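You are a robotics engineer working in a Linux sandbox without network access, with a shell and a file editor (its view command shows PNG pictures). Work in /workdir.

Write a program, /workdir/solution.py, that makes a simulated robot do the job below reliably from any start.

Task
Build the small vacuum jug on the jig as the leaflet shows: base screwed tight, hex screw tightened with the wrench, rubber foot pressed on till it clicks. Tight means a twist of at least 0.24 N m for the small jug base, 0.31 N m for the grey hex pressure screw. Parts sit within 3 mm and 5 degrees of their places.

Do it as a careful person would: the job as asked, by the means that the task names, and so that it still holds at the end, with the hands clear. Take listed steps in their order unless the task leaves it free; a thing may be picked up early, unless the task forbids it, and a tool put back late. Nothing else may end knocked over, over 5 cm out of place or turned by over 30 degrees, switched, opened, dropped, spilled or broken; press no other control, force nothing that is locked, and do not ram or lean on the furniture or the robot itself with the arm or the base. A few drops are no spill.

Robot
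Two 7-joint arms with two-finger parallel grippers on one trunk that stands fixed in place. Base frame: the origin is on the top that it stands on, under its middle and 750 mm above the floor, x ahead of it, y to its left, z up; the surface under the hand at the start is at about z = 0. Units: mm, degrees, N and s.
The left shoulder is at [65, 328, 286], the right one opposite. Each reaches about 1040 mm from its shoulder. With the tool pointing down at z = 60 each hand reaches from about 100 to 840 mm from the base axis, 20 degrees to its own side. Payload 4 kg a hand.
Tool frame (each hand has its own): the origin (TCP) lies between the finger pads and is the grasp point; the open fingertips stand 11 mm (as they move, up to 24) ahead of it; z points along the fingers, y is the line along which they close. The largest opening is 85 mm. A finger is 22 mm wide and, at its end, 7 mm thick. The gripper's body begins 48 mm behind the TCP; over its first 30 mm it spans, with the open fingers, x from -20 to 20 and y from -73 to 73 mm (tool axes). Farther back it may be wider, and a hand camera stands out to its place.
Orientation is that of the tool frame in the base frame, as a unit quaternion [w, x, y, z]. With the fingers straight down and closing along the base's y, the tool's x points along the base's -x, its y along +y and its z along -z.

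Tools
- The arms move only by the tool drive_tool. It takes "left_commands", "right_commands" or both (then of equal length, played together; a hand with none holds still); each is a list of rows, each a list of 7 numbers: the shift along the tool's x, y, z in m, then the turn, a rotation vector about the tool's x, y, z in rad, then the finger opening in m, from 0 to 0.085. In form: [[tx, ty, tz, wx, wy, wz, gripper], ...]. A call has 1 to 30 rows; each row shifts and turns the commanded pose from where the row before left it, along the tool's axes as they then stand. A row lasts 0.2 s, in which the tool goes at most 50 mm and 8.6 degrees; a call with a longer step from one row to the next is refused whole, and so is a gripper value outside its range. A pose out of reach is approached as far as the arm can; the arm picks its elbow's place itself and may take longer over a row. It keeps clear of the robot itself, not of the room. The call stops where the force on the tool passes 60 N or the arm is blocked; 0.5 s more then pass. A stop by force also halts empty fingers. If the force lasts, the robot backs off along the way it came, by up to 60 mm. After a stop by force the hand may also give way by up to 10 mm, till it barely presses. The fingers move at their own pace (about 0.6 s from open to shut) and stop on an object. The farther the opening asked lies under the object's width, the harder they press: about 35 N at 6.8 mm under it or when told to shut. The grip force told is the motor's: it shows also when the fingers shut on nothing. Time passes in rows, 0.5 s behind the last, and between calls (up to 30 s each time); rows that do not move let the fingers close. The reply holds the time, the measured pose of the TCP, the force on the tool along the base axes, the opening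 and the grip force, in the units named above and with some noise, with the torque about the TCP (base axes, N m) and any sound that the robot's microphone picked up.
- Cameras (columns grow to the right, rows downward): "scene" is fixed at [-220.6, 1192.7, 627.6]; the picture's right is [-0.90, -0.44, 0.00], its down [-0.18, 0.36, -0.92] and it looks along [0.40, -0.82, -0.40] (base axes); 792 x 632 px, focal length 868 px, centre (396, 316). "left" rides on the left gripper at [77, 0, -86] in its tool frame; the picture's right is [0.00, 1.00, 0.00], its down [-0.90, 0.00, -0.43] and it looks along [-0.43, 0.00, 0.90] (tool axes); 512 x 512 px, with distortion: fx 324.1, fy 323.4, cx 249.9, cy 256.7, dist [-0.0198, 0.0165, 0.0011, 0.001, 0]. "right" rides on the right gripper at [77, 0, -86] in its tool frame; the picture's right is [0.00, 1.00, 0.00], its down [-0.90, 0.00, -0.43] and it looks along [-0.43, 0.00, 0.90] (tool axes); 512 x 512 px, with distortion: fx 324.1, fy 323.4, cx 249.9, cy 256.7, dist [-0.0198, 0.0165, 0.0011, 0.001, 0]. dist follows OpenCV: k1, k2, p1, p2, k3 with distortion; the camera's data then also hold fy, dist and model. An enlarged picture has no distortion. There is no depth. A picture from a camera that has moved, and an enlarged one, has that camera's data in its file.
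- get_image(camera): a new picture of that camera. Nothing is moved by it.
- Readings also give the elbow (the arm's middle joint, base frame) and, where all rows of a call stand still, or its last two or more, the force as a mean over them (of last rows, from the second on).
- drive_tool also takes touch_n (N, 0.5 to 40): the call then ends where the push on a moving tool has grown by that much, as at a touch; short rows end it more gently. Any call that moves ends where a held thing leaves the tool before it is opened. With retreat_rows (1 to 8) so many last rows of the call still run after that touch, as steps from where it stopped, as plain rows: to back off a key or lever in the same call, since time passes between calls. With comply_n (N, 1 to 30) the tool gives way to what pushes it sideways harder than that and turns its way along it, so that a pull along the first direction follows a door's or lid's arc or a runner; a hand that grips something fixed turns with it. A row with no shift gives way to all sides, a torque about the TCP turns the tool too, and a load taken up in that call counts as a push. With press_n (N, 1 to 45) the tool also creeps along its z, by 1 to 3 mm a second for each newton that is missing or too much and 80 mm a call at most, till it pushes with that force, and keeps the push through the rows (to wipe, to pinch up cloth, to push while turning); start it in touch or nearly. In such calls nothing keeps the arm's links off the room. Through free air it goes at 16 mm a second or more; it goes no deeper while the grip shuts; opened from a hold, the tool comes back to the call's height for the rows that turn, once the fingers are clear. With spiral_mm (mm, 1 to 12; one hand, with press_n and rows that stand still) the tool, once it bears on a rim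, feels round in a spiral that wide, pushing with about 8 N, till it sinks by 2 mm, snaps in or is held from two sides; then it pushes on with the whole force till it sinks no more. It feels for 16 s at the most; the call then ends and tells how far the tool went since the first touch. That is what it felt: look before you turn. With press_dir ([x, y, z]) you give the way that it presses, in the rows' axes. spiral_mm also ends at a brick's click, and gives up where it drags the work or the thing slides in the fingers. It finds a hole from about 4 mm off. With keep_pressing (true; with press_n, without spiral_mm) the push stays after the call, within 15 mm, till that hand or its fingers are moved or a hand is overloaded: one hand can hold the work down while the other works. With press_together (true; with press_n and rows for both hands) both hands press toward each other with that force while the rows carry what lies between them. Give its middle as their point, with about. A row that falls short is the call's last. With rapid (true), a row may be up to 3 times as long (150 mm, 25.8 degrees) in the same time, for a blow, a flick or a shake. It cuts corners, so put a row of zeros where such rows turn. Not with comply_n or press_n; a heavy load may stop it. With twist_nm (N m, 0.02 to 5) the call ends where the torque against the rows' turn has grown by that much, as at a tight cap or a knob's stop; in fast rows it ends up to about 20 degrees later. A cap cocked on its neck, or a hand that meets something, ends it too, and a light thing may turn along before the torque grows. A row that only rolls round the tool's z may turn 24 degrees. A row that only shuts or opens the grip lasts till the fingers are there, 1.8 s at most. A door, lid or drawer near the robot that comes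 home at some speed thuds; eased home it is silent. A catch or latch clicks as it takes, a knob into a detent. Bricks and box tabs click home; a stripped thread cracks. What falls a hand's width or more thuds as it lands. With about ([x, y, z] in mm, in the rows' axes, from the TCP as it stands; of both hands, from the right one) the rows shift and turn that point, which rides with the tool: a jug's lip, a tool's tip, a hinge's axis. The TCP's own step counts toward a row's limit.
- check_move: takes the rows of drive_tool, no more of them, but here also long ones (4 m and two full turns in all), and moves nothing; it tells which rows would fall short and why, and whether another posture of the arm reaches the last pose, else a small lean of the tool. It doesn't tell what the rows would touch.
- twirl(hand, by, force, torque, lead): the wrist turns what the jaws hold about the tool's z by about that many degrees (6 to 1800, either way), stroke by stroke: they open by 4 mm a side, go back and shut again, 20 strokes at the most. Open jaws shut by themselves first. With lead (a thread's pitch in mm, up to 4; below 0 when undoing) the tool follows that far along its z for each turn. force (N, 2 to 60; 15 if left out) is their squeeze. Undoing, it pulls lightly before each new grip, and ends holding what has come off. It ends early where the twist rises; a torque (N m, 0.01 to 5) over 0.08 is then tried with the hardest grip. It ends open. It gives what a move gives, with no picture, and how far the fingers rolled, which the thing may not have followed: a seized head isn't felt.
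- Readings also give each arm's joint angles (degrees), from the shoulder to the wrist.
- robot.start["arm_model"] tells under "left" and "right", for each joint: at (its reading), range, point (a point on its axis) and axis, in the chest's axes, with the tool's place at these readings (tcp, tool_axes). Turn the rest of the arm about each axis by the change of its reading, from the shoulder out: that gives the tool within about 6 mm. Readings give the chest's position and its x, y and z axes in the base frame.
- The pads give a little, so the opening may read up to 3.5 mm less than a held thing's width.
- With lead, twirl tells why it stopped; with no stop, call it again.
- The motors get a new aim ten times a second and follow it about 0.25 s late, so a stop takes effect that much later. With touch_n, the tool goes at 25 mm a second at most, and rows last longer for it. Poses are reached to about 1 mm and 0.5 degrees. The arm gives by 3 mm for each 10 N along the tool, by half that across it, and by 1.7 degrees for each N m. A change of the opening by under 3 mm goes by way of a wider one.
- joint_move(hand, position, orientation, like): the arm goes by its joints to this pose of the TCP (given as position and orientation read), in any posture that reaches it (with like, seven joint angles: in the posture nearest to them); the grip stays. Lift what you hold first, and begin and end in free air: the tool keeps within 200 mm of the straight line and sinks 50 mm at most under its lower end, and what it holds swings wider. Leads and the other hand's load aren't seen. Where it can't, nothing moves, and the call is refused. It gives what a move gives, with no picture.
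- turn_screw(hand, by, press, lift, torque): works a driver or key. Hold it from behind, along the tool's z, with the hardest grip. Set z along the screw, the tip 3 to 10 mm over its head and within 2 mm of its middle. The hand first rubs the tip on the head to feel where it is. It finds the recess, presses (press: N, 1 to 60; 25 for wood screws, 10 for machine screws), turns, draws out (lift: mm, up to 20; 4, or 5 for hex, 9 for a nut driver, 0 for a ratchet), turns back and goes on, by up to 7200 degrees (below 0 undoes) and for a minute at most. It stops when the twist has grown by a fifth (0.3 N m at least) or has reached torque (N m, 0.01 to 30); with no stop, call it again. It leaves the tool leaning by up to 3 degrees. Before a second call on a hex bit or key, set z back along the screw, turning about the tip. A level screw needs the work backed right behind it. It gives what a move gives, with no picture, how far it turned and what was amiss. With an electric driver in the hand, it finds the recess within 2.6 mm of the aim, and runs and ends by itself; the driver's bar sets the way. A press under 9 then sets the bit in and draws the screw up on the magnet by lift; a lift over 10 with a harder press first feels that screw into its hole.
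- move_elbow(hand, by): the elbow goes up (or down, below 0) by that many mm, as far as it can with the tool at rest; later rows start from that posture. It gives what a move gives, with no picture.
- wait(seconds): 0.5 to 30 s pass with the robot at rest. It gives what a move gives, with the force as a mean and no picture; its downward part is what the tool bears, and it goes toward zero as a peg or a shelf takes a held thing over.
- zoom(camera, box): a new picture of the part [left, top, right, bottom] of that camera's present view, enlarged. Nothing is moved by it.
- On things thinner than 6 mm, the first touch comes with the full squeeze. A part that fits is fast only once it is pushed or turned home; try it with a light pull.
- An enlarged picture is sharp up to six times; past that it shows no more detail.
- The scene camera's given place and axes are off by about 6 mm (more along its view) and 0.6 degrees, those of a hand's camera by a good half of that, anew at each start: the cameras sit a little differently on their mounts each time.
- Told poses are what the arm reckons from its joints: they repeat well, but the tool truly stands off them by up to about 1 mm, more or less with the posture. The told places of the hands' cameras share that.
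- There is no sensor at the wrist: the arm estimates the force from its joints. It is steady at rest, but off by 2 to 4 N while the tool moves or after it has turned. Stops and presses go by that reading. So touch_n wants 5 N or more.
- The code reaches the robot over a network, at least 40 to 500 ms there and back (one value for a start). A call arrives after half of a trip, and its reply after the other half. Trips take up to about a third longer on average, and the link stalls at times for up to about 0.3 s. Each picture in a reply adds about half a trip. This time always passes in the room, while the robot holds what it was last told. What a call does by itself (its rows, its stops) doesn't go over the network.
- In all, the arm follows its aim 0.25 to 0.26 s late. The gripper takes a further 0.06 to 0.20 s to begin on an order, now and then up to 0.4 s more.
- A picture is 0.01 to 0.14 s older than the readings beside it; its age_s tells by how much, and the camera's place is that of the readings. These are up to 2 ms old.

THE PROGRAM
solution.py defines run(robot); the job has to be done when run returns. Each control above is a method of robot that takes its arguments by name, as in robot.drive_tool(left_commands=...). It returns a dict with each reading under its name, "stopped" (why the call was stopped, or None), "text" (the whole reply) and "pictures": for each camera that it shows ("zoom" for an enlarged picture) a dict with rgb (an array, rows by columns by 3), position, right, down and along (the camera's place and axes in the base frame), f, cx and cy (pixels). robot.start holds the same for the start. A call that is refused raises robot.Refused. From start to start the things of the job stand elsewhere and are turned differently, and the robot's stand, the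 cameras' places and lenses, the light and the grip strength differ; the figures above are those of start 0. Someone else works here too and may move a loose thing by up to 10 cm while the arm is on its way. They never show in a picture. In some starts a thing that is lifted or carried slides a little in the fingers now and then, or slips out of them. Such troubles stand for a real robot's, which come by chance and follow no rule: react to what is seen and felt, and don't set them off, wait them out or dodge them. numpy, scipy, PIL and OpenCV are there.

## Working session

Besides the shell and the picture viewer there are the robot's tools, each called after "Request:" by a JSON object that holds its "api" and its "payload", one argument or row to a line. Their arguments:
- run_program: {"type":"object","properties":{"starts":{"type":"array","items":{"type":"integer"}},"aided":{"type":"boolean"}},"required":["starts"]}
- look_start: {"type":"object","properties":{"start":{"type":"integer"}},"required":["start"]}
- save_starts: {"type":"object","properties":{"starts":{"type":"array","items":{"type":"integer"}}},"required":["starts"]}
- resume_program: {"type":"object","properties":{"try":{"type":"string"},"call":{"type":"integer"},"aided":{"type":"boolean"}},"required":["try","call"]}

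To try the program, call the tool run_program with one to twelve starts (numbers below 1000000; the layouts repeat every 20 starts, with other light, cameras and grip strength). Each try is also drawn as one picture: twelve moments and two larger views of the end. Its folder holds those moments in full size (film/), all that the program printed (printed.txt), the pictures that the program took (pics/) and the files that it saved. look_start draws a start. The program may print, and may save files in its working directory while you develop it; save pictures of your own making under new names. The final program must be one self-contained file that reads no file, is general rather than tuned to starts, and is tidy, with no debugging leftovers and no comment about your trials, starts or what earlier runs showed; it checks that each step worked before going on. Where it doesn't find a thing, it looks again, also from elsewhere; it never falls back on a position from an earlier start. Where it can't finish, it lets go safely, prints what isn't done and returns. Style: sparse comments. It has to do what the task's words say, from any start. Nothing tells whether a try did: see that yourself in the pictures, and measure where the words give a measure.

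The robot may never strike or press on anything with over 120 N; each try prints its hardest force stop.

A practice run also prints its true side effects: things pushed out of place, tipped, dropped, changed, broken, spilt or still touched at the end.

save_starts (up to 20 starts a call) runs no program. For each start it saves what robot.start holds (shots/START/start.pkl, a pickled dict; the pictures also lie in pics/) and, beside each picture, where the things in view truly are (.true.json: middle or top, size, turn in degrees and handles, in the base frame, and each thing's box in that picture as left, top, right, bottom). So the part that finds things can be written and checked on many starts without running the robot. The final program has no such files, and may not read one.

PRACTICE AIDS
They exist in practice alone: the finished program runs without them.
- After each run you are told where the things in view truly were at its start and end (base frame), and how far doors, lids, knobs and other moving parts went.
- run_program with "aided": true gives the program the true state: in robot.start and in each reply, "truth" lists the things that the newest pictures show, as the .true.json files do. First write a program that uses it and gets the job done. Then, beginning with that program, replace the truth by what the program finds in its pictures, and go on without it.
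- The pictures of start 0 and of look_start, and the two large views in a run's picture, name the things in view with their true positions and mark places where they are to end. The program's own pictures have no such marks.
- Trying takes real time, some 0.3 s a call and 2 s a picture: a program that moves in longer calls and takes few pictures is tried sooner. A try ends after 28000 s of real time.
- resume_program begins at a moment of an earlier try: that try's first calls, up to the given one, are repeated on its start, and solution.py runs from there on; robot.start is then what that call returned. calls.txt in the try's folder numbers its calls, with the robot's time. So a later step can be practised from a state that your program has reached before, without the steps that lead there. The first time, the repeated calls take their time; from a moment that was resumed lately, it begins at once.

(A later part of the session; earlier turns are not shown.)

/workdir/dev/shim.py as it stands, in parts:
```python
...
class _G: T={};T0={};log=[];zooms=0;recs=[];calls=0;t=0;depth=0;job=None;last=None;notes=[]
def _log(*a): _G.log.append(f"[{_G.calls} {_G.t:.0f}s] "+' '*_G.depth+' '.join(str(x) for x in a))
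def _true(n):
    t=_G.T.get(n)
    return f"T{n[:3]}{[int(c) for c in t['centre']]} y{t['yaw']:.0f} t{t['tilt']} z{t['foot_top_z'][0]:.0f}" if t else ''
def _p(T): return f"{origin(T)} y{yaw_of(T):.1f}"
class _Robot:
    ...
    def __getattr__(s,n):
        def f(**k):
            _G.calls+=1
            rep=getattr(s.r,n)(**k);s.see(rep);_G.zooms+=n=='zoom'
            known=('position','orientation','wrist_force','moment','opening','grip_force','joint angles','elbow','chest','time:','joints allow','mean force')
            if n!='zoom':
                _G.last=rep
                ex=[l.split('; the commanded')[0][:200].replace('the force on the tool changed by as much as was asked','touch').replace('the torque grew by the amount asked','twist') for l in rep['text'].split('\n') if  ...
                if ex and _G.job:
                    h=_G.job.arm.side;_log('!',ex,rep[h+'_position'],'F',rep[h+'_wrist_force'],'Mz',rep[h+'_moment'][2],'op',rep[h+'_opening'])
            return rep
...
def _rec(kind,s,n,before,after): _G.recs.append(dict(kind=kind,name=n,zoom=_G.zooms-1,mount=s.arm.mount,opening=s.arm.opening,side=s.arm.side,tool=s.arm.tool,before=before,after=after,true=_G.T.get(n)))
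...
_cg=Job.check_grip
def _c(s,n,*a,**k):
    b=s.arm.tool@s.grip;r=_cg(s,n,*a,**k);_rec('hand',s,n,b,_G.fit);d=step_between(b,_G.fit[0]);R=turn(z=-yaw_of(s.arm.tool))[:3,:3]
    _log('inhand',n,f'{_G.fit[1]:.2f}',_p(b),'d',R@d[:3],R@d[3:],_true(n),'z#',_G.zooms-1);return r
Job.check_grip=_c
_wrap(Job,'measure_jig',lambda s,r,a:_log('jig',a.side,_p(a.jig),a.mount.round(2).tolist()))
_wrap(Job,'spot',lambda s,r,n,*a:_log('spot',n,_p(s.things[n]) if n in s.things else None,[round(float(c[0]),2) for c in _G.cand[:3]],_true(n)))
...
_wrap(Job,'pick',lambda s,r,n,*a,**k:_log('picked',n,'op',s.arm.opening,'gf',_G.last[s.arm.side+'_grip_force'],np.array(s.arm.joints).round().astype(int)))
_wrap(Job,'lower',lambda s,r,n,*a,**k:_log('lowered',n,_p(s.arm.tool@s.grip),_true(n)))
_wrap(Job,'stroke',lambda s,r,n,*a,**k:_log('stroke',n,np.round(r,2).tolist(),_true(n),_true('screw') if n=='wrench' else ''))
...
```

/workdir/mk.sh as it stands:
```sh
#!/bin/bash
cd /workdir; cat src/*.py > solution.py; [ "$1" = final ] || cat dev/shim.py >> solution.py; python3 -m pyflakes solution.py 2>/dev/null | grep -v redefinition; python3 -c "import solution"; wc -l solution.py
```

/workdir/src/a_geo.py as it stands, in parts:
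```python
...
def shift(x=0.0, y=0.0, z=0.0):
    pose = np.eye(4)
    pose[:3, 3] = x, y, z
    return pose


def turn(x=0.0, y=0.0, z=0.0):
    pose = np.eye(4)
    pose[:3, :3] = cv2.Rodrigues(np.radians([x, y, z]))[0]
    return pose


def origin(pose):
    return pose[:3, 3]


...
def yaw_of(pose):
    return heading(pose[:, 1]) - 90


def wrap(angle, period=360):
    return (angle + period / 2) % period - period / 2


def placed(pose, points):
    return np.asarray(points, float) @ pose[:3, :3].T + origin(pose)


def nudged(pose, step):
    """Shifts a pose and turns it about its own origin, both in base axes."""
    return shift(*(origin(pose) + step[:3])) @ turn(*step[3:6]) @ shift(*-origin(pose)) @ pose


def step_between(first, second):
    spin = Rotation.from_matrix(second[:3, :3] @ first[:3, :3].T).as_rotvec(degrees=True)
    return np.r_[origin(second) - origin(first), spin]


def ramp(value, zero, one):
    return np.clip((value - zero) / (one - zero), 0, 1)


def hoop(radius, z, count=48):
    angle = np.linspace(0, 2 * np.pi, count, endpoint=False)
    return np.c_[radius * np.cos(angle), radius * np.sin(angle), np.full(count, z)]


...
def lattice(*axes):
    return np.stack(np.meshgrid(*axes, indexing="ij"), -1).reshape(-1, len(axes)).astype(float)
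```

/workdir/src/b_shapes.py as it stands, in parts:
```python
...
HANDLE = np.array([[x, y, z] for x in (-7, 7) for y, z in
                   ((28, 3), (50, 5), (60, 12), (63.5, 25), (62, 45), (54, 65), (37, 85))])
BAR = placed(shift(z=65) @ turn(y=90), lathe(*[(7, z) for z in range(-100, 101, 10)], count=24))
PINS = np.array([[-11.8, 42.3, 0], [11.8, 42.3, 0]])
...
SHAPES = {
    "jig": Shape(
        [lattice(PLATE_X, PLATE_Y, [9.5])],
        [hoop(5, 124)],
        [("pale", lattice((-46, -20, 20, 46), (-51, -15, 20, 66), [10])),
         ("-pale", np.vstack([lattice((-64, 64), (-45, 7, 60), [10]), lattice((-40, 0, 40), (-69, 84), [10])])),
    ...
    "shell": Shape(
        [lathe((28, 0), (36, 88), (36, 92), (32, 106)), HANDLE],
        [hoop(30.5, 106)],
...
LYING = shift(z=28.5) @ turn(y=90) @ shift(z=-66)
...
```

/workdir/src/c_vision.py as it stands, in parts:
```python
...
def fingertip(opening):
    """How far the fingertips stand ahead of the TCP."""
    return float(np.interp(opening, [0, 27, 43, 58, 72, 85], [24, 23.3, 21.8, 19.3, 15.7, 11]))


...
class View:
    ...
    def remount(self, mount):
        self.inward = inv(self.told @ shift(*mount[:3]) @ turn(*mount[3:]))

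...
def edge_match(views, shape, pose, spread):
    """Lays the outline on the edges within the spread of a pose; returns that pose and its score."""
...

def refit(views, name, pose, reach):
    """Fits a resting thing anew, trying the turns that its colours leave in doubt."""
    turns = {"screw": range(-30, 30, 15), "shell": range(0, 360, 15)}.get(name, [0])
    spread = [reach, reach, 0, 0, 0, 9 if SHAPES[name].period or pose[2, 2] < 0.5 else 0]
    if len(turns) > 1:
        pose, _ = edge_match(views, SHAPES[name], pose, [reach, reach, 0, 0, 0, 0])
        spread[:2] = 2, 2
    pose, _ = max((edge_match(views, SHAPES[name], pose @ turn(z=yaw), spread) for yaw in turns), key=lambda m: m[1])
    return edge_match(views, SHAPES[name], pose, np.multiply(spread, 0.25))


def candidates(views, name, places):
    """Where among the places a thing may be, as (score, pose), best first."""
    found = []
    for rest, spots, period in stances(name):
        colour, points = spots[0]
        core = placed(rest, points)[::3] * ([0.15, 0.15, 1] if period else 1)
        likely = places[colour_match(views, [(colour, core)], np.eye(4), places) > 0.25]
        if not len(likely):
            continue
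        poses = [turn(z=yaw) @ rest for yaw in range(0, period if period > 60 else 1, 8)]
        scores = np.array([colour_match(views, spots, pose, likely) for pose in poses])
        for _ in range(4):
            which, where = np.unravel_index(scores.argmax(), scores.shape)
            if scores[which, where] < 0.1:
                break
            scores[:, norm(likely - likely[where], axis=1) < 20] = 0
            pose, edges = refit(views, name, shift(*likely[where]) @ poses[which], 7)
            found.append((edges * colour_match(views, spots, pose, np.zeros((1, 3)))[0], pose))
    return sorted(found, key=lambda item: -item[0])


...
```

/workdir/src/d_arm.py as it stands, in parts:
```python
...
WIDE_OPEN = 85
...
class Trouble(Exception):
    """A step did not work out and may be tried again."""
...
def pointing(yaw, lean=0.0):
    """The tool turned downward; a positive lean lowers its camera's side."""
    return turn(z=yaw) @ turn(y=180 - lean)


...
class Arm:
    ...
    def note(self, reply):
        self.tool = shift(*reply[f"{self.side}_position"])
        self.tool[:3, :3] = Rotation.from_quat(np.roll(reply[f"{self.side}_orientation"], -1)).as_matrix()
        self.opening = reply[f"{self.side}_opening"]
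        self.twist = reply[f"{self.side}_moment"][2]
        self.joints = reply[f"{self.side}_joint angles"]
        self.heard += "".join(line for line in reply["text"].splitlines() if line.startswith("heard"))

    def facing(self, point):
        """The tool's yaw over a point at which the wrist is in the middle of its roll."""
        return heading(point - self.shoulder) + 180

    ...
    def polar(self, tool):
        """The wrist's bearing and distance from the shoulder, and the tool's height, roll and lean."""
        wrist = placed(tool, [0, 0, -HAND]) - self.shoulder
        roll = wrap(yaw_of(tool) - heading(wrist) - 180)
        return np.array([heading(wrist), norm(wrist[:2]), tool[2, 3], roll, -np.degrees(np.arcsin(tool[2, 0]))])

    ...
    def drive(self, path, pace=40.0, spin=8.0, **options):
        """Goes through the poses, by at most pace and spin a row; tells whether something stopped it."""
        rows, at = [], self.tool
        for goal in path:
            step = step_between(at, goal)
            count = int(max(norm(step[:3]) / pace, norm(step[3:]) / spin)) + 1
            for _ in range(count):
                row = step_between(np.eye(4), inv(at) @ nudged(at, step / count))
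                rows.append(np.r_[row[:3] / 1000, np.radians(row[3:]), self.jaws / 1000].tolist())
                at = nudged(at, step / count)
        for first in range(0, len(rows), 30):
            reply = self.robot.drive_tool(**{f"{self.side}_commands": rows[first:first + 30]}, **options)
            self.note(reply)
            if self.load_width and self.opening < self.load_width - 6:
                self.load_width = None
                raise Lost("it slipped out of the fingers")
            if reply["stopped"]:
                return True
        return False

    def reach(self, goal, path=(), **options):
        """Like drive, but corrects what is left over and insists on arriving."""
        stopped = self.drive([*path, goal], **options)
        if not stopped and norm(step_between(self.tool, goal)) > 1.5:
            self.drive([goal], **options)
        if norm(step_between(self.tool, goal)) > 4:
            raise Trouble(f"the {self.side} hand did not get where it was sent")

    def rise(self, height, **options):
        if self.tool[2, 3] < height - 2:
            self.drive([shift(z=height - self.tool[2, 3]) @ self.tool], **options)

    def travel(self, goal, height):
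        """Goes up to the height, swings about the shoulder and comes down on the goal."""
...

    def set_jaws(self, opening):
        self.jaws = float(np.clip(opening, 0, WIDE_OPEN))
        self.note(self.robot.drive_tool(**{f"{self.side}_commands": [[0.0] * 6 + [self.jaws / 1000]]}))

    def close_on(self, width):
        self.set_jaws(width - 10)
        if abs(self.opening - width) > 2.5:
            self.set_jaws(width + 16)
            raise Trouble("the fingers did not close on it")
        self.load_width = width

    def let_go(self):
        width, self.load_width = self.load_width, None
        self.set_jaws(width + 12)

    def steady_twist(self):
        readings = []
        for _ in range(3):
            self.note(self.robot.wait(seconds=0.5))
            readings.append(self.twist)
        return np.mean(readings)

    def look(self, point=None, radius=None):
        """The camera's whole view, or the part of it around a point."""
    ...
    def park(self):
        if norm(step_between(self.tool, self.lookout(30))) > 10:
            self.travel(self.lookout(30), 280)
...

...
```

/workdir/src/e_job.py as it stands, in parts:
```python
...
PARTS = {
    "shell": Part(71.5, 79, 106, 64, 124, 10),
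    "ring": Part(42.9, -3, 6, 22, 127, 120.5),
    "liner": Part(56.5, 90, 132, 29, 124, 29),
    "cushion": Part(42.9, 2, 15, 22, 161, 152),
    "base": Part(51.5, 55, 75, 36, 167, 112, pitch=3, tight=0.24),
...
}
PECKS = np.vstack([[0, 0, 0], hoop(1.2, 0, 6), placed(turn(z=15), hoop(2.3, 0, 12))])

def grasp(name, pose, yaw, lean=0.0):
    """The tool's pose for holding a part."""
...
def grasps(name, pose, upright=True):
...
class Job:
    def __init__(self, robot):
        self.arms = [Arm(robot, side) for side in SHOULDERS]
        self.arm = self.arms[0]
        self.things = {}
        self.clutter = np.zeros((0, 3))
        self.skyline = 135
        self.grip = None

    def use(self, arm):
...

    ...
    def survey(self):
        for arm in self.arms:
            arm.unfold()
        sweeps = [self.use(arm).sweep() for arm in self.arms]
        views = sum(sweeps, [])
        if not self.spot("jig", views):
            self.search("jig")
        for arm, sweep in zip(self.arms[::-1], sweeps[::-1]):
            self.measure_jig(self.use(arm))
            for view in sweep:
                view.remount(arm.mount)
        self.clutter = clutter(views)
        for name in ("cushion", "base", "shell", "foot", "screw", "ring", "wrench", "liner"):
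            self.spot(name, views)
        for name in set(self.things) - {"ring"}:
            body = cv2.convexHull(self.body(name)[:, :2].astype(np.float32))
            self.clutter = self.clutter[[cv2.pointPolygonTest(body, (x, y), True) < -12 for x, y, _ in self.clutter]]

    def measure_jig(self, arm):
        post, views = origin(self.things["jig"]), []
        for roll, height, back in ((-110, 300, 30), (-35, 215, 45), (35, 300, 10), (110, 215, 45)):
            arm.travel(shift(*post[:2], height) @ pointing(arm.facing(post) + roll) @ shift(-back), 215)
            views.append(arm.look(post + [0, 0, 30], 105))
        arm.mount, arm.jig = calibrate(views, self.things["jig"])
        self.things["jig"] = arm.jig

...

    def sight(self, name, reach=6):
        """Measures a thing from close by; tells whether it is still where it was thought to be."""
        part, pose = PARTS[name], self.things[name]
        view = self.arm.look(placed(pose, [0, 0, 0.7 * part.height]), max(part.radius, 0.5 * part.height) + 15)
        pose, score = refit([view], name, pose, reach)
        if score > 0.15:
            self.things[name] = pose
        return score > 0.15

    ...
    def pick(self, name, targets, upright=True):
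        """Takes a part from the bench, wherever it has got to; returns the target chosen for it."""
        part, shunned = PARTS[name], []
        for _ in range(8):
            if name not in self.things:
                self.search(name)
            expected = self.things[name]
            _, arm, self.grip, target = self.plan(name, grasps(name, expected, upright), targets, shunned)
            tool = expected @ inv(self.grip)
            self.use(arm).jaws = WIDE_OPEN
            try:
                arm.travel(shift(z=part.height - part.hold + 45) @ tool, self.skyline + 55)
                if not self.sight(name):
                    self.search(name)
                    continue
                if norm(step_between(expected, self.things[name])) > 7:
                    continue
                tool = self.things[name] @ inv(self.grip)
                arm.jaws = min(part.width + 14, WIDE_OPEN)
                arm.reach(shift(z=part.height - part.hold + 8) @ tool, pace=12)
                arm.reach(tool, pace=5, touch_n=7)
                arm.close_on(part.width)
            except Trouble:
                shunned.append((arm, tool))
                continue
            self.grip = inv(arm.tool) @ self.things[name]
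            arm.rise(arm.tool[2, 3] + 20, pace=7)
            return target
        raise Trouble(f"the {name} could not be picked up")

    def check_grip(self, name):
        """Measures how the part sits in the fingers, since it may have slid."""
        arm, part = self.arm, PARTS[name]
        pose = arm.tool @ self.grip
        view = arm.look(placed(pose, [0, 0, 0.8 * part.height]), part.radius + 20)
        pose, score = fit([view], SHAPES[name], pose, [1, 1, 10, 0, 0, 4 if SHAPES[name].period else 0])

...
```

View /workdir/v/a.png

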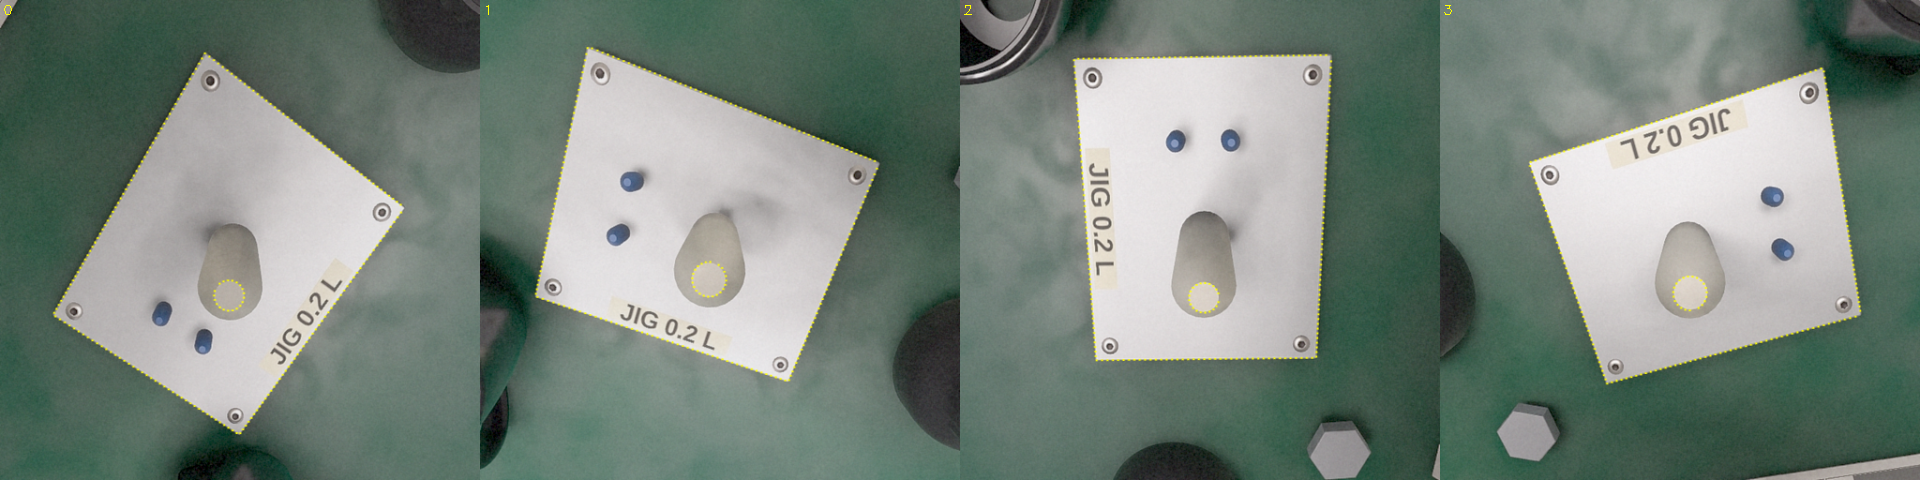

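```bash
cd /workdir && python3 - <<'E'
p='src/b_shapes.py';s=open(p).read()
s=s.replace("BAR = placed","SPOUT = np.array([[side * x, y, z] for side in (-1, 1) for x, y, z in ((9, -26, 0), (5, -36, 0), (2, -38.5, 0), (3, -28, 22))])\nBAR = placed")
s=s.replace("(32, 106)), HANDLE]","(32, 106)), HANDLE, SPOUT]")
open(p,'w').write(s)
p='src/c_vision.py';s=open(p).read()
a=s.index('def refit(');b=s.index('def candidates(')
s=s[:a]+'''def refit(views, name, pose, reach, doubt=0):
    """Fits a resting thing anew, within reach of the pose and turned from it by up to doubt."""
    shape = SHAPES[name]
    spread = [reach, reach, 0, 0, 0, 9 if shape.period or pose[2, 2] < 0.5 else 0]
    if doubt:
        pose, _ = edge_match(views, shape, pose, spread)
        turned = [edge_match(views, shape, pose @ turn(z=yaw), [2, 2, 0, 0, 0, 9]) for yaw in range(-doubt, doubt, 15)]
        pose, _ = max(turned, key=lambda match: match[1])
    return fit(views, shape, pose, spread)


'''+s[b:]
s=s.replace("poses[which], 7)","poses[which], 7, {\"screw\": 30, \"shell\": 180}.get(name, 0))")
open(p,'w').write(s)

p='src/d_arm.py';s=open(p).read()
s=s.replace('''            count = int(max(norm(step[:3]) / pace, norm(step[3:]) / spin)) + 1
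''','''            count = int(max(norm(step[:3]) / pace, norm(step[3:]) / spin)) + 1
''')
s=s.replace('''    def set_jaws(''','''    def roll_to(self, goal):
        self.drive([self.tool @ turn(z=part * (self.polar(self.tool)[3] - self.polar(goal)[3])) for part in (0.5, 1)],
                   spin=23)

    def set_jaws(''')
s=s.replace("        for _ in range(3):\n            self.note(self.robot.wait","        for _ in range(2):\n            self.note(self.robot.wait")
open(p,'w').write(s)

p='src/e_job.py';s=open(p).read()
s=s.replace("PECKS = np.vstack([[0, 0, 0], hoop(1.2, 0, 6), placed(turn(z=15), hoop(2.3, 0, 12))])","PECKS = lattice(*[np.linspace(-3, 3, 25)] * 2)")
s=s.replace("self.measure_jig(self.use(arm))\n            for view in sweep:\n                view.remount(arm.mount)","self.measure_jig(self.use(arm), sweep)")
s=s.replace('''    def measure_jig(self, arm):
        post, views = origin(self.things["jig"]), []''','''    def measure_jig(self, arm, sweep):
        post, views = origin(self.things["jig"]), list(sweep)''')
s=s.replace("    def sight(self, name, reach=6):","    def sight(self, name, reach=6, doubt=0):").replace("refit([view], name, pose, reach)","refit([view], name, pose, reach, doubt)")
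s=s.replace("        self.grip = None\n","        self.held = self.grip = self.source = None\n")
s=s.replace('''            self.grip = inv(arm.tool) @ self.things[name]
            arm.rise(arm.tool[2, 3] + 20, pace=7)''','''            self.held, self.source = name, self.things[name]
            self.grip = inv(arm.tool) @ self.source
            self.grip[1, 3] = 0
            arm.rise(arm.tool[2, 3] + 20, pace=7)''')
s=s[:s.index("    def check_grip(")]+'''    def check_grip(self):
        """Measures how the part sits in the fingers, since it may have slid."""
        arm, part, shape = self.arm, PARTS[self.held], SHAPES[self.held]
        pose = arm.tool @ self.grip
        view = arm.look(placed(pose, [0, 0, 0.6 * part.height]), part.radius + 20)
        near, near_score = fit([view], shape, pose, [1.5, 1.5, 0, 0, 0, 3 if shape.period else 0])
        far, far_score = fit([view], shape, shift(z=-6) @ pose, [3, 3, 9, 0, 0, 3 if shape.period else 0])
        self.grip = inv(arm.tool) @ (far if far_score > 1.15 * near_score else near)

    def carry(self, pose):
        """Brings the held part to a pose, over everything that stands on the bench."""
        arm = self.arm
        hang = max(arm.tool[2, 3] - (arm.tool @ self.grip)[2, 3], (pose @ inv(self.grip))[2, 3] - pose[2, 3], 30)
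        arm.travel(pose @ inv(self.grip), self.skyline + 25 + hang)

    def release(self):
        arm, part = self.arm, PARTS[self.held]
        self.things[self.held], self.held = arm.tool @ self.grip, None
        arm.let_go()
        arm.rise(arm.tool[2, 3] + part.height - part.hold + 20, pace=15)

    def set_down(self, pose):
        name = self.held
        self.carry(shift(z=35) @ pose)
        self.arm.drive([shift(z=-3) @ pose @ inv(self.grip)], pace=2.5, touch_n=5)
        self.release()
        self.things[name] = pose

    def lower(self, target, slack=2.5):
        """Feels the held part down onto its seat, trying the likeliest spot nearby wherever it catches."""
        arm, part = self.arm, PARTS[self.held]
        seated = target @ inv(self.grip)
        gap = part.entry - part.seat
        odds = np.exp(-0.4 * norm(PECKS, axis=1) ** 2)
        arm.reach(shift(z=gap + 12) @ seated, pace=20)
        for _ in range(10):
            goal = shift(*PECKS[odds.argmax()]) @ seated
            arm.drive([shift(z=gap + 3) @ goal], pace=5)
            if not (gap > 30 and arm.drive([shift(z=14) @ goal], pace=4, touch_n=6)):
                arm.drive([shift(z=-3) @ goal], pace=1.5, touch_n=5)
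            *touched, gap = origin(arm.tool @ self.grip) - origin(target)
            if gap < slack:
                return True
            odds *= 0.05 + 0.95 * ramp(norm(PECKS - touched, axis=1), 0.4, 1.1)
            arm.drive([shift(z=5) @ arm.tool], pace=5)
        return False

    def seats(self, name):
        """The poses in which an arm may set a part on the jig."""
        def targets(arm):
            period = {"shell": 360, "wrench": 60}.get(name, 20)
            yaw = yaw_of(self.things["screw"] if name == "wrench" else arm.jig)
            return [shift(*origin(arm.jig)[:2], PARTS[name].seat) @ turn(z=yaw + k) for k in range(0, 360, period)]
        return targets

    def aim(self, target, mate):
        """Holds the part beside the jug, looks at both and returns the target centred on the mating part."""
        name, part = self.held, PARTS[self.held]
        aside = [0, 0, 0] if mate is None else [35, 50, 0] if name == "wrench" else [part.radius + 25, 0, 0]
        aside = placed(turn(z=yaw_of(target @ inv(self.grip))), aside)
        self.carry(shift(*aside[:2], part.entry - part.seat + 30) @ target)
        self.check_grip()
        if mate is None or not self.sight(mate, 3):
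            return target
        spin = wrap(yaw_of(self.things[mate]) - yaw_of(target), 60) if name == "wrench" else 0
        return nudged(target, [*(origin(self.things[mate]) - origin(target))[:2], 0, 0, 0, spin])

    def on_jug(self, name):
        """Looks down on the jug and tells whether the part sits in its place."""
        arm, post = self.arm, origin(self.arm.jig)
        self.things[name] = shift(*post[:2], 23 if name == "ring" else PARTS[name].seat) @ turn(z=yaw_of(self.things[name]))
        height = max(self.skyline, PARTS[name].seat + PARTS[name].height) + 50
        arm.jaws = WIDE_OPEN
        for roll in (np.clip(arm.polar(arm.tool)[3], -100, 100), 50, -50):
            arm.travel(shift(*post[:2], height) @ pointing(arm.facing(post) + roll) @ shift(-55), height)
            if self.sight(name, 3, 30 if SHAPES[name].period else 0):
                return True
        return False

    def put_on(self, name, mate=None):
        part = PARTS[name]
        target = self.pick(name, self.seats(name))
        if name == "ring":
            self.arm.reach(self.aim(target, mate) @ inv(self.grip), pace=3, touch_n=5)
        elif not any(self.lower(self.aim(target, mate)) for _ in range(3)):
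            raise Trouble(f"the {name} does not go into its place")
        self.release()
        self.on_jug(name)
        self.skyline = max(self.skyline, part.seat + part.height)

    def make_room(self, name):
        """Lays a lying part where the hand can take it at a slant, to stand it up."""
        obstacles, pose = self.obstacles(name), self.things[name]

        def cost(spot):
            return min(self.cost(arm, name, tool, obstacles) for arm, tool in product(self.arms, grasps(name, spot)))

        if cost(pose) > 15:
            spots = [shift(*point) @ turn(z=yaw) @ LYING for point in lattice(range(150, 560, 40), range(-500, 600, 40))
                     if norm(obstacles[:, :2] - point, axis=1).min() > 85 for yaw in range(0, 360, 30)]
            spots = sorted(spots, key=cost)[:12]
            self.set_down(self.pick(name, lambda arm: spots, upright=False))

    def stroke(self, name):
        """Takes a fresh grip and turns a part clockwise; returns the twist that it ended with."""
        arm, part, pose = self.arm, PARTS[name], self.things[name]
        yaw = arm.facing(origin(pose)) + 120
        spare = (yaw - yaw_of(pose)) % SHAPES[name].period if SHAPES[name].period else 0
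        tool = grasp(name, pose, yaw - spare)
        above = shift(z=part.height - part.hold + 8) @ tool
        arm.jaws = part.width + 14
        arm.rise(above[2, 3], pace=20)
        arm.roll_to(tool)
        arm.reach(above, pace=20)
        arm.reach(tool, pace=5, touch_n=7)
        arm.close_on(part.width)
        idle, turned, sweep, tight = arm.twist, 0, 240 - spare, False

        def wound(angle):
            return nudged(tool, [0, 0, -1.2 - part.pitch * angle / 360 if part.pitch else 0, 0, 0, -angle])

        while turned < sweep - 8 and not tight:
            steps = np.linspace(turned, sweep, int((sweep - turned) / 7) + 2)[1:]
            if arm.drive([wound(angle) for angle in steps], twist_nm=0.5):
                for _ in range(8):
                    arm.drive([arm.tool @ turn(z=2)])
                    tight = arm.twist - idle > part.tight + 0.3
                    if tight:
                        break
            turned += max(wrap(yaw_of(wound(turned + 120)) - yaw_of(arm.tool)) + 120, 2)
        self.things[name] = nudged(pose, [0, 0, -part.pitch * turned / 360, 0, 0, -turned])
        loaded = arm.steady_twist()
        arm.let_go()
        return turned, loaded - arm.steady_twist()

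    def tighten(self, name):
        for _ in range(9):
            _, twist = self.stroke(name)
            if twist > PARTS[name].tight + 0.1:
                return
        raise Trouble(f"turning the {name} meets no resistance")

    def feel_top(self, name, opening):
        """Rests the fingertips on a part on the jig and returns their height."""
        arm, pose = self.arm, self.things[name]
        top = placed(pose, [0, 0, PARTS[name].height + fingertip(opening)])
        tool = shift(*top) @ pointing(arm.facing(top) + np.clip(arm.polar(arm.tool)[3], -100, 100))
        arm.travel(shift(z=12) @ tool, top[2] + 12)
        arm.set_jaws(opening)
        arm.drive([shift(z=-8) @ tool], pace=1.5, touch_n=5)
        return arm.tool[2, 3] - fingertip(opening)

    # The leaflet's steps

    def build(self):
        self.survey()
        self.put_on("shell")
        self.put_on("ring")
        if self.things["liner"][2, 2] < 0.5:
            self.make_room("liner")
        self.put_on("liner")
        self.put_on("cushion")
        self.put_on("base", "shell")
        self.tighten("base")
        self.things["base"][2, 3] = 106
        self.feel_top("base", 42)
        self.put_on("screw", "base")
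        self.stroke("screw")
        self.put_on("wrench", "screw")
        self.tighten("wrench")
        home = self.source
        self.set_down(self.pick("wrench", lambda arm: [home @ turn(z=180), home]))
        self.skyline = 195
        self.things["screw"][2, 3] = 166.6
        self.put_on("foot", "base")
        self.feel_top("foot", 20)
        for force in (15, 25, 35):
            if "snap" not in self.arm.heard:
                self.arm.drive([self.arm.tool] * 8, press_n=force)
        self.feel_top("foot", 20)
        self.arm.park()


def run(robot):
    Job(robot).build()
'''
open(p,'w').write(s)

p='dev/shim.py';s=open(p).read()
a=s.index("def _c(s");b=s.index("Job.check_grip=_c")
s=s[:a]+'''def _c(s,*a,**k):
    n=s.held;b=s.arm.tool@s.grip;_G.fits=[];r=_cg(s,*a,**k);_rec('hand',s,n,b,(s.arm.tool@s.grip,_G.fit[1]));R=turn(z=-yaw_of(s.arm.tool))[:3,:3]
    f=lambda p:np.r_[R@step_between(b,p)[:3],(R@step_between(b,p)[3:])[1:]]
    _log('inhand',n,_p(b),*[f'{q[1]:.2f}{f(q[0])}' for q in _G.fits],'used',f(s.arm.tool@s.grip)[2:3],_true(n),'z#',_G.zooms-1);return r
_ft=fit;_G.fits=[]
def fit(*a):
    r=_ft(*a);_G.fits.append(r);return r
'''+s[b:]
s=s.replace("lambda s,r,n,*a,**k:_log('lowered',n,_p(s.arm.tool@s.grip),_true(n))","lambda s,r,t,*a,**k:_log('lowered',s.held,r,origin(s.arm.tool@s.grip)-origin(t),_true(s.held))")
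s=s.replace("lambda s,r,a:_log('jig'","lambda s,r,a,*b:_log('jig'")
s=s.replace(".replace('the torque grew by the amount asked','twist')",".replace('the torque grew by the amount asked','twist').replace('stopped in row ','r').replace(' (left hand)','').replace(' (right hand)','')")
open(p,'w').write(s)
E
./mk.sh
```

```text
1055 solution.py
```

Request:
{"api": "run_program", "payload": {
  "starts": [20,22,23,24,29,37],
  "aided": true
}}

```text
start 20: the program ran to its end; ended at 80 s after 32 calls; force stops 0; side effects: none; picture: runs/019_start20/film.png
truly, at the start (base frame, mm): small jug shell middle [295.0, 240.0, 53.0], turned 17.0 degrees; small seal ring middle [385.0, 486.0, 37.0], turned -90.0 degrees; small glass liner middle [378.0, 275.0, 29.0], turned -174.0 degrees; red rubber cushion middle [485.0, 370.0, 7.0], turned 145.0 degrees; small jug base middle [294.0, -4.0, 38.0], turned -98.0 degrees; grey hex pressure screw middle [272.0, -89.0, 11.0], turned 160.0 degrees; grey rubber foot middle [397.0, -298.0, 11.0], turned -42.0 degrees; bench socket wrench middle [448.0, -107.0, 36.0], turned -91.0 degrees; leaflet middle [593.0, 79.0, 133.0], turned -89.0 degrees
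truly, at the end (base frame, mm): small jug shell middle [295.0, 240.0, 53.0], turned 17.0 degrees; small seal ring middle [385.0, 486.0, 37.0], turned -90.0 degrees; small glass liner middle [378.0, 275.0, 29.0], turned -174.0 degrees; red rubber cushion middle [485.0, 370.0, 7.0], turned 145.0 degrees; small jug base middle [294.0, -4.0, 38.0], turned -98.0 degrees; grey hex pressure screw middle [272.0, -89.0, 11.0], turned 160.0 degrees; grey rubber foot middle [397.0, -298.0, 11.0], turned -42.0 degrees; leaflet middle [593.0, 79.0, 133.0], turned -89.0 degrees; bench socket wrench middle [448.0, -107.0, 36.0], turned -91.0 degrees
oft, np.clip(spots, 0, len(self.soft) - 1))
  File "solution.py", line 210, in sample
    return np.concatenate([cv2.remap(image, chunk, None, cv2.INTER_LINEAR) for chunk in chunks])
                           ~~~~~~~~~^^^^^^^^^^^^^^^^^^^^^^^^^^^^^^^^^^^^^^
cv2.error: OpenCV(4.12.0) /io/opencv/modules/imgproc/src/imgwarp.cpp:1703: error: (-215:Assertion failed) !_map1.empty() in function 'remap'


cpu 7 []

start 22: the program ran to its end; ended at 1012 s after 572 calls; force stops 0; side effects: none; picture: runs/019_start22/film.png
truly, at the start (base frame, mm): small jug shell middle [235.0, 137.0, 53.0], turned 23.0 degrees; small seal ring middle [385.0, 386.0, 37.0], turned -90.0 degrees; small glass liner middle [273.0, 329.0, 66.0], turned 13.0 degrees; red rubber cushion middle [487.0, 422.0, 7.0], turned -5.0 degrees; small jug base middle [307.0, -104.0, 38.0], turned -171.0 degrees; grey hex pressure screw middle [393.0, -67.0, 11.0], turned 4.0 degrees; grey rubber foot middle [142.0, -252.0, 11.0], turned -100.0 degrees; bench socket wrench middle [407.0, -263.0, 36.0], turned -70.0 degrees; leaflet middle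 [563.0, 112.0, 133.0], turned -96.0 degrees; box of rubber feet middle [645.0, -420.0, 35.0], turned -94.0 degrees
truly, at the end (base frame, mm): small jug shell middle [324.0, 52.0, 63.0], turned -92.0 degrees; small seal ring middle [324.0, 40.0, 26.0], turned 146.0 degrees; small glass liner middle [324.0, 40.0, 95.0], turned -72.0 degrees; red rubber cushion middle [324.0, 40.0, 159.0], turned -71.0 degrees; small jug base middle [324.0, 40.0, 144.0], turned -167.0 degrees; grey hex pressure screw middle [324.0, 40.0, 178.0], turned -97.0 degrees; grey rubber foot middle [142.0, -252.0, 11.0], turned -100.0 degrees
in build
    self.set_down(self.pick("wrench", lambda arm: [home @ turn(z=180), home]))
                  ~~~~~~~~~^^^^^^^^^^^^^^^^^^^^^^^^^^^^^^^^^^^^^^^^^^^^^^^^^^
  File "solution.py", line 1009, in g
    try: r=f(s,*a,**k)
           ~^^^^^^^^^^
  File "solution.py", line 787, in pick
    raise Trouble(f"the {name} could not be picked up")
<run_path>.Trouble: the wrench could not be picked up

cpu 60 ['search wrench', 'search wrench', 'search wrench', 'search wrench', 'search wrench', 'search wrench', 'search wrench']

start 23: the program ran to its end; ended at 1034 s after 558 calls; force stops 0; side effects: none; picture: runs/019_start23/film.png
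truly, at the start (base frame, mm): small jug shell middle [253.0, 354.0, 53.0], turned -90.0 degrees; small seal ring middle [385.0, 286.0, 37.0], turned -90.0 degrees; small glass liner middle [211.0, 210.0, 66.0], turned 41.0 degrees; red rubber cushion middle [272.0, 120.0, 7.0], turned -142.0 degrees; small jug base middle [162.0, -69.0, 38.0], turned 111.0 degrees; grey hex pressure screw middle [235.0, -334.0, 11.0], turned -90.0 degrees; grey rubber foot middle [136.0, -214.0, 11.0], turned -34.0 degrees; leaflet middle [553.0, -28.0, 133.0], turned -91.0 degrees; bench socket wrench middle [369.0, -277.0, 36.0], turned -108.0 degrees
truly, at the end (base frame, mm): small jug shell middle [324.0, -49.0, 63.0], turned -92.0 degrees; small seal ring middle [325.0, -60.0, 26.0], turned -157.0 degrees; small glass liner middle [324.0, -60.0, 95.0], turned 15.0 degrees; red rubber cushion middle [325.0, -60.0, 159.0], turned -170.0 degrees; small jug base middle [324.0, -60.0, 144.0], turned 128.0 degrees; grey rubber foot middle [136.0, -214.0, 11.0], turned -34.0 degrees
in build
    self.set_down(self.pick("wrench", lambda arm: [home @ turn(z=180), home]))
                  ~~~~~~~~~^^^^^^^^^^^^^^^^^^^^^^^^^^^^^^^^^^^^^^^^^^^^^^^^^^
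  File "solution.py", line 1009, in g
    try: r=f(s,*a,**k)
           ~^^^^^^^^^^
  File "solution.py", line 787, in pick
    raise Trouble(f"the {name} could not be picked up")
<run_path>.Trouble: the wrench could not be picked up

cpu 57 ['search wrench', 'search wrench', 'search wrench', 'search wrench', 'search wrench', 'search wrench', 'search wrench', 'search wrench']

start 24: the program ran to its end; ended at 374 s after 211 calls; force stops 0; side effects: sj liner is still touched; picture: runs/019_start24/film.png
truly, at the start (base frame, mm): small jug shell middle [69.0, 197.0, 53.0], turned 111.0 degrees; small seal ring middle [335.0, 336.0, 37.0], turned -90.0 degrees; small glass liner middle [366.0, -169.0, 66.0], turned -135.0 degrees; red rubber cushion middle [338.0, 151.0, 7.0], turned -83.0 degrees; small jug base middle [128.0, 2.0, 38.0], turned 41.0 degrees; grey hex pressure screw middle [163.0, -271.0, 11.0], turned -172.0 degrees; grey rubber foot middle [332.0, -464.0, 11.0], turned -140.0 degrees; leaflet middle [569.0, -10.0, 133.0], turned -90.0 degrees; box of rubber feet middle [595.0, -470.0, 35.0], turned -94.0 degrees; bench socket wrench middle [241.0, -232.0, 36.0], turned -83.0 degrees
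truly, at the end (base frame, mm): small jug shell middle [275.0, 1.0, 63.0], turned -91.0 degrees; small seal ring middle [275.0, -11.0, 26.0], turned -148.0 degrees; small glass liner middle [274.0, -10.0, 100.0], turned -114.0 degrees; red rubber cushion middle [338.0, 151.0, 7.0], turned -83.0 degrees; small jug base middle [128.0, 2.0, 38.0], turned 41.0 degrees; grey hex pressure screw middle [163.0, -271.0, 11.0], turned -172.0 degrees; grey rubber foot middle [332.0, -464.0, 11.0], turned -140.0 degrees; bench socket wrench middle [241.0, -232.0, 36.0], turned -83.0 degrees; leaflet middle [569.0, -10.0, 133.0], turned -90.0 degrees
in run
    try: _run(_Robot(robot))
         ~~~~^^^^^^^^^^^^^^^
  File "solution.py", line 973, in run
    Job(robot).build()
    ~~~~~~~~~~~~~~~~^^
  File "solution.py", line 949, in build
    self.put_on("liner")
    ~~~~~~~~~~~^^^^^^^^^
  File "solution.py", line 874, in put_on
    raise Trouble(f"the {name} does not go into its place")
<run_path>.Trouble: the liner does not go into its place

cpu 32 []

start 29: the program ran to its end; ended at 322 s after 196 calls; force stops 0; side effects: sj liner is still touched; picture: runs/019_start29/film.png
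truly, at the start (base frame, mm): small jug shell middle [182.0, 56.0, 53.0], turned -112.0 degrees; small seal ring middle [335.0, 436.0, 37.0], turned -90.0 degrees; small glass liner middle [271.0, 273.0, 66.0], turned 143.0 degrees; red rubber cushion middle [394.0, 140.0, 7.0], turned -52.0 degrees; small jug base middle [137.0, 240.0, 38.0], turned -94.0 degrees; grey hex pressure screw middle [378.0, 40.0, 11.0], turned 169.0 degrees; grey rubber foot middle [246.0, -278.0, 11.0], turned -81.0 degrees; bench socket wrench middle [394.0, -117.0, 36.0], turned -101.0 degrees; leaflet middle [561.0, 108.0, 133.0], turned -90.0 degrees; box of cushions middle [605.0, 560.0, 30.0], turned -85.0 degrees
truly, at the end (base frame, mm): small jug shell middle [275.0, 103.0, 63.0], turned -90.0 degrees; small seal ring middle [274.0, 91.0, 26.0], turned -165.0 degrees; small glass liner middle [274.0, 92.0, 100.0], turned 101.0 degrees; red rubber cushion middle [394.0, 140.0, 7.0], turned -52.0 degrees; small jug base middle [137.0, 240.0, 38.0], turned -94.0 degrees; grey hex pressure screw middle [378.0, 40.0, 11.0], turned 169.0 degrees; grey rubber foot middle [246.0, -278.0, 11.0], turned -81.0 degrees; bench socket wrench middle [394.0, -117.0, 36.0], turned -101.0 degrees; leaflet middle [561.0, 108.0, 133.0], turned -90.0 degrees
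in run
    try: _run(_Robot(robot))
         ~~~~^^^^^^^^^^^^^^^
  File "solution.py", line 973, in run
    Job(robot).build()
    ~~~~~~~~~~~~~~~~^^
  File "solution.py", line 949, in build
    self.put_on("liner")
    ~~~~~~~~~~~^^^^^^^^^
  File "solution.py", line 874, in put_on
    raise Trouble(f"the {name} does not go into its place")
<run_path>.Trouble: the liner does not go into its place

cpu 31 []

start 37: the program ran to its end; ended at 76 s after 33 calls; force stops 0; side effects: none; picture: runs/019_start37/film.png
truly, at the start (base frame, mm): small jug shell middle [81.0, 208.0, 53.0], turned -115.0 degrees; small seal ring middle [335.0, 536.0, 37.0], turned -90.0 degrees; small glass liner middle [297.0, 352.0, 66.0], turned -177.0 degrees; red rubber cushion middle [199.0, 418.0, 7.0], turned 48.0 degrees; small jug base middle [84.0, -163.0, 38.0], turned 14.0 degrees; grey hex pressure screw middle [98.0, 41.0, 11.0], turned 88.0 degrees; grey rubber foot middle [336.0, -216.0, 11.0], turned -43.0 degrees; leaflet middle [558.0, 238.0, 133.0], turned -90.0 degrees; bench socket wrench middle [406.0, 6.0, 36.0], turned -92.0 degrees
truly, at the end (base frame, mm): small jug shell middle [81.0, 208.0, 53.0], turned -115.0 degrees; small seal ring middle [335.0, 536.0, 37.0], turned -90.0 degrees; small glass liner middle [297.0, 352.0, 66.0], turned -177.0 degrees; red rubber cushion middle [199.0, 418.0, 7.0], turned 48.0 degrees; small jug base middle [84.0, -163.0, 38.0], turned 14.0 degrees; grey hex pressure screw middle [98.0, 41.0, 11.0], turned 88.0 degrees; grey rubber foot middle [336.0, -216.0, 11.0], turned -43.0 degrees; bench socket wrench middle [406.0, 6.0, 36.0], turned -92.0 degrees; leaflet middle [558.0, 238.0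, 133.0], turned -90.0 degrees
oft, np.clip(spots, 0, len(self.soft) - 1))
  File "solution.py", line 210, in sample
    return np.concatenate([cv2.remap(image, chunk, None, cv2.INTER_LINEAR) for chunk in chunks])
                           ~~~~~~~~~^^^^^^^^^^^^^^^^^^^^^^^^^^^^^^^^^^^^^^
cv2.error: OpenCV(4.12.0) /io/opencv/modules/imgproc/src/imgwarp.cpp:1703: error: (-215:Assertion failed) !_map1.empty() in function 'remap'


cpu 8 []
```

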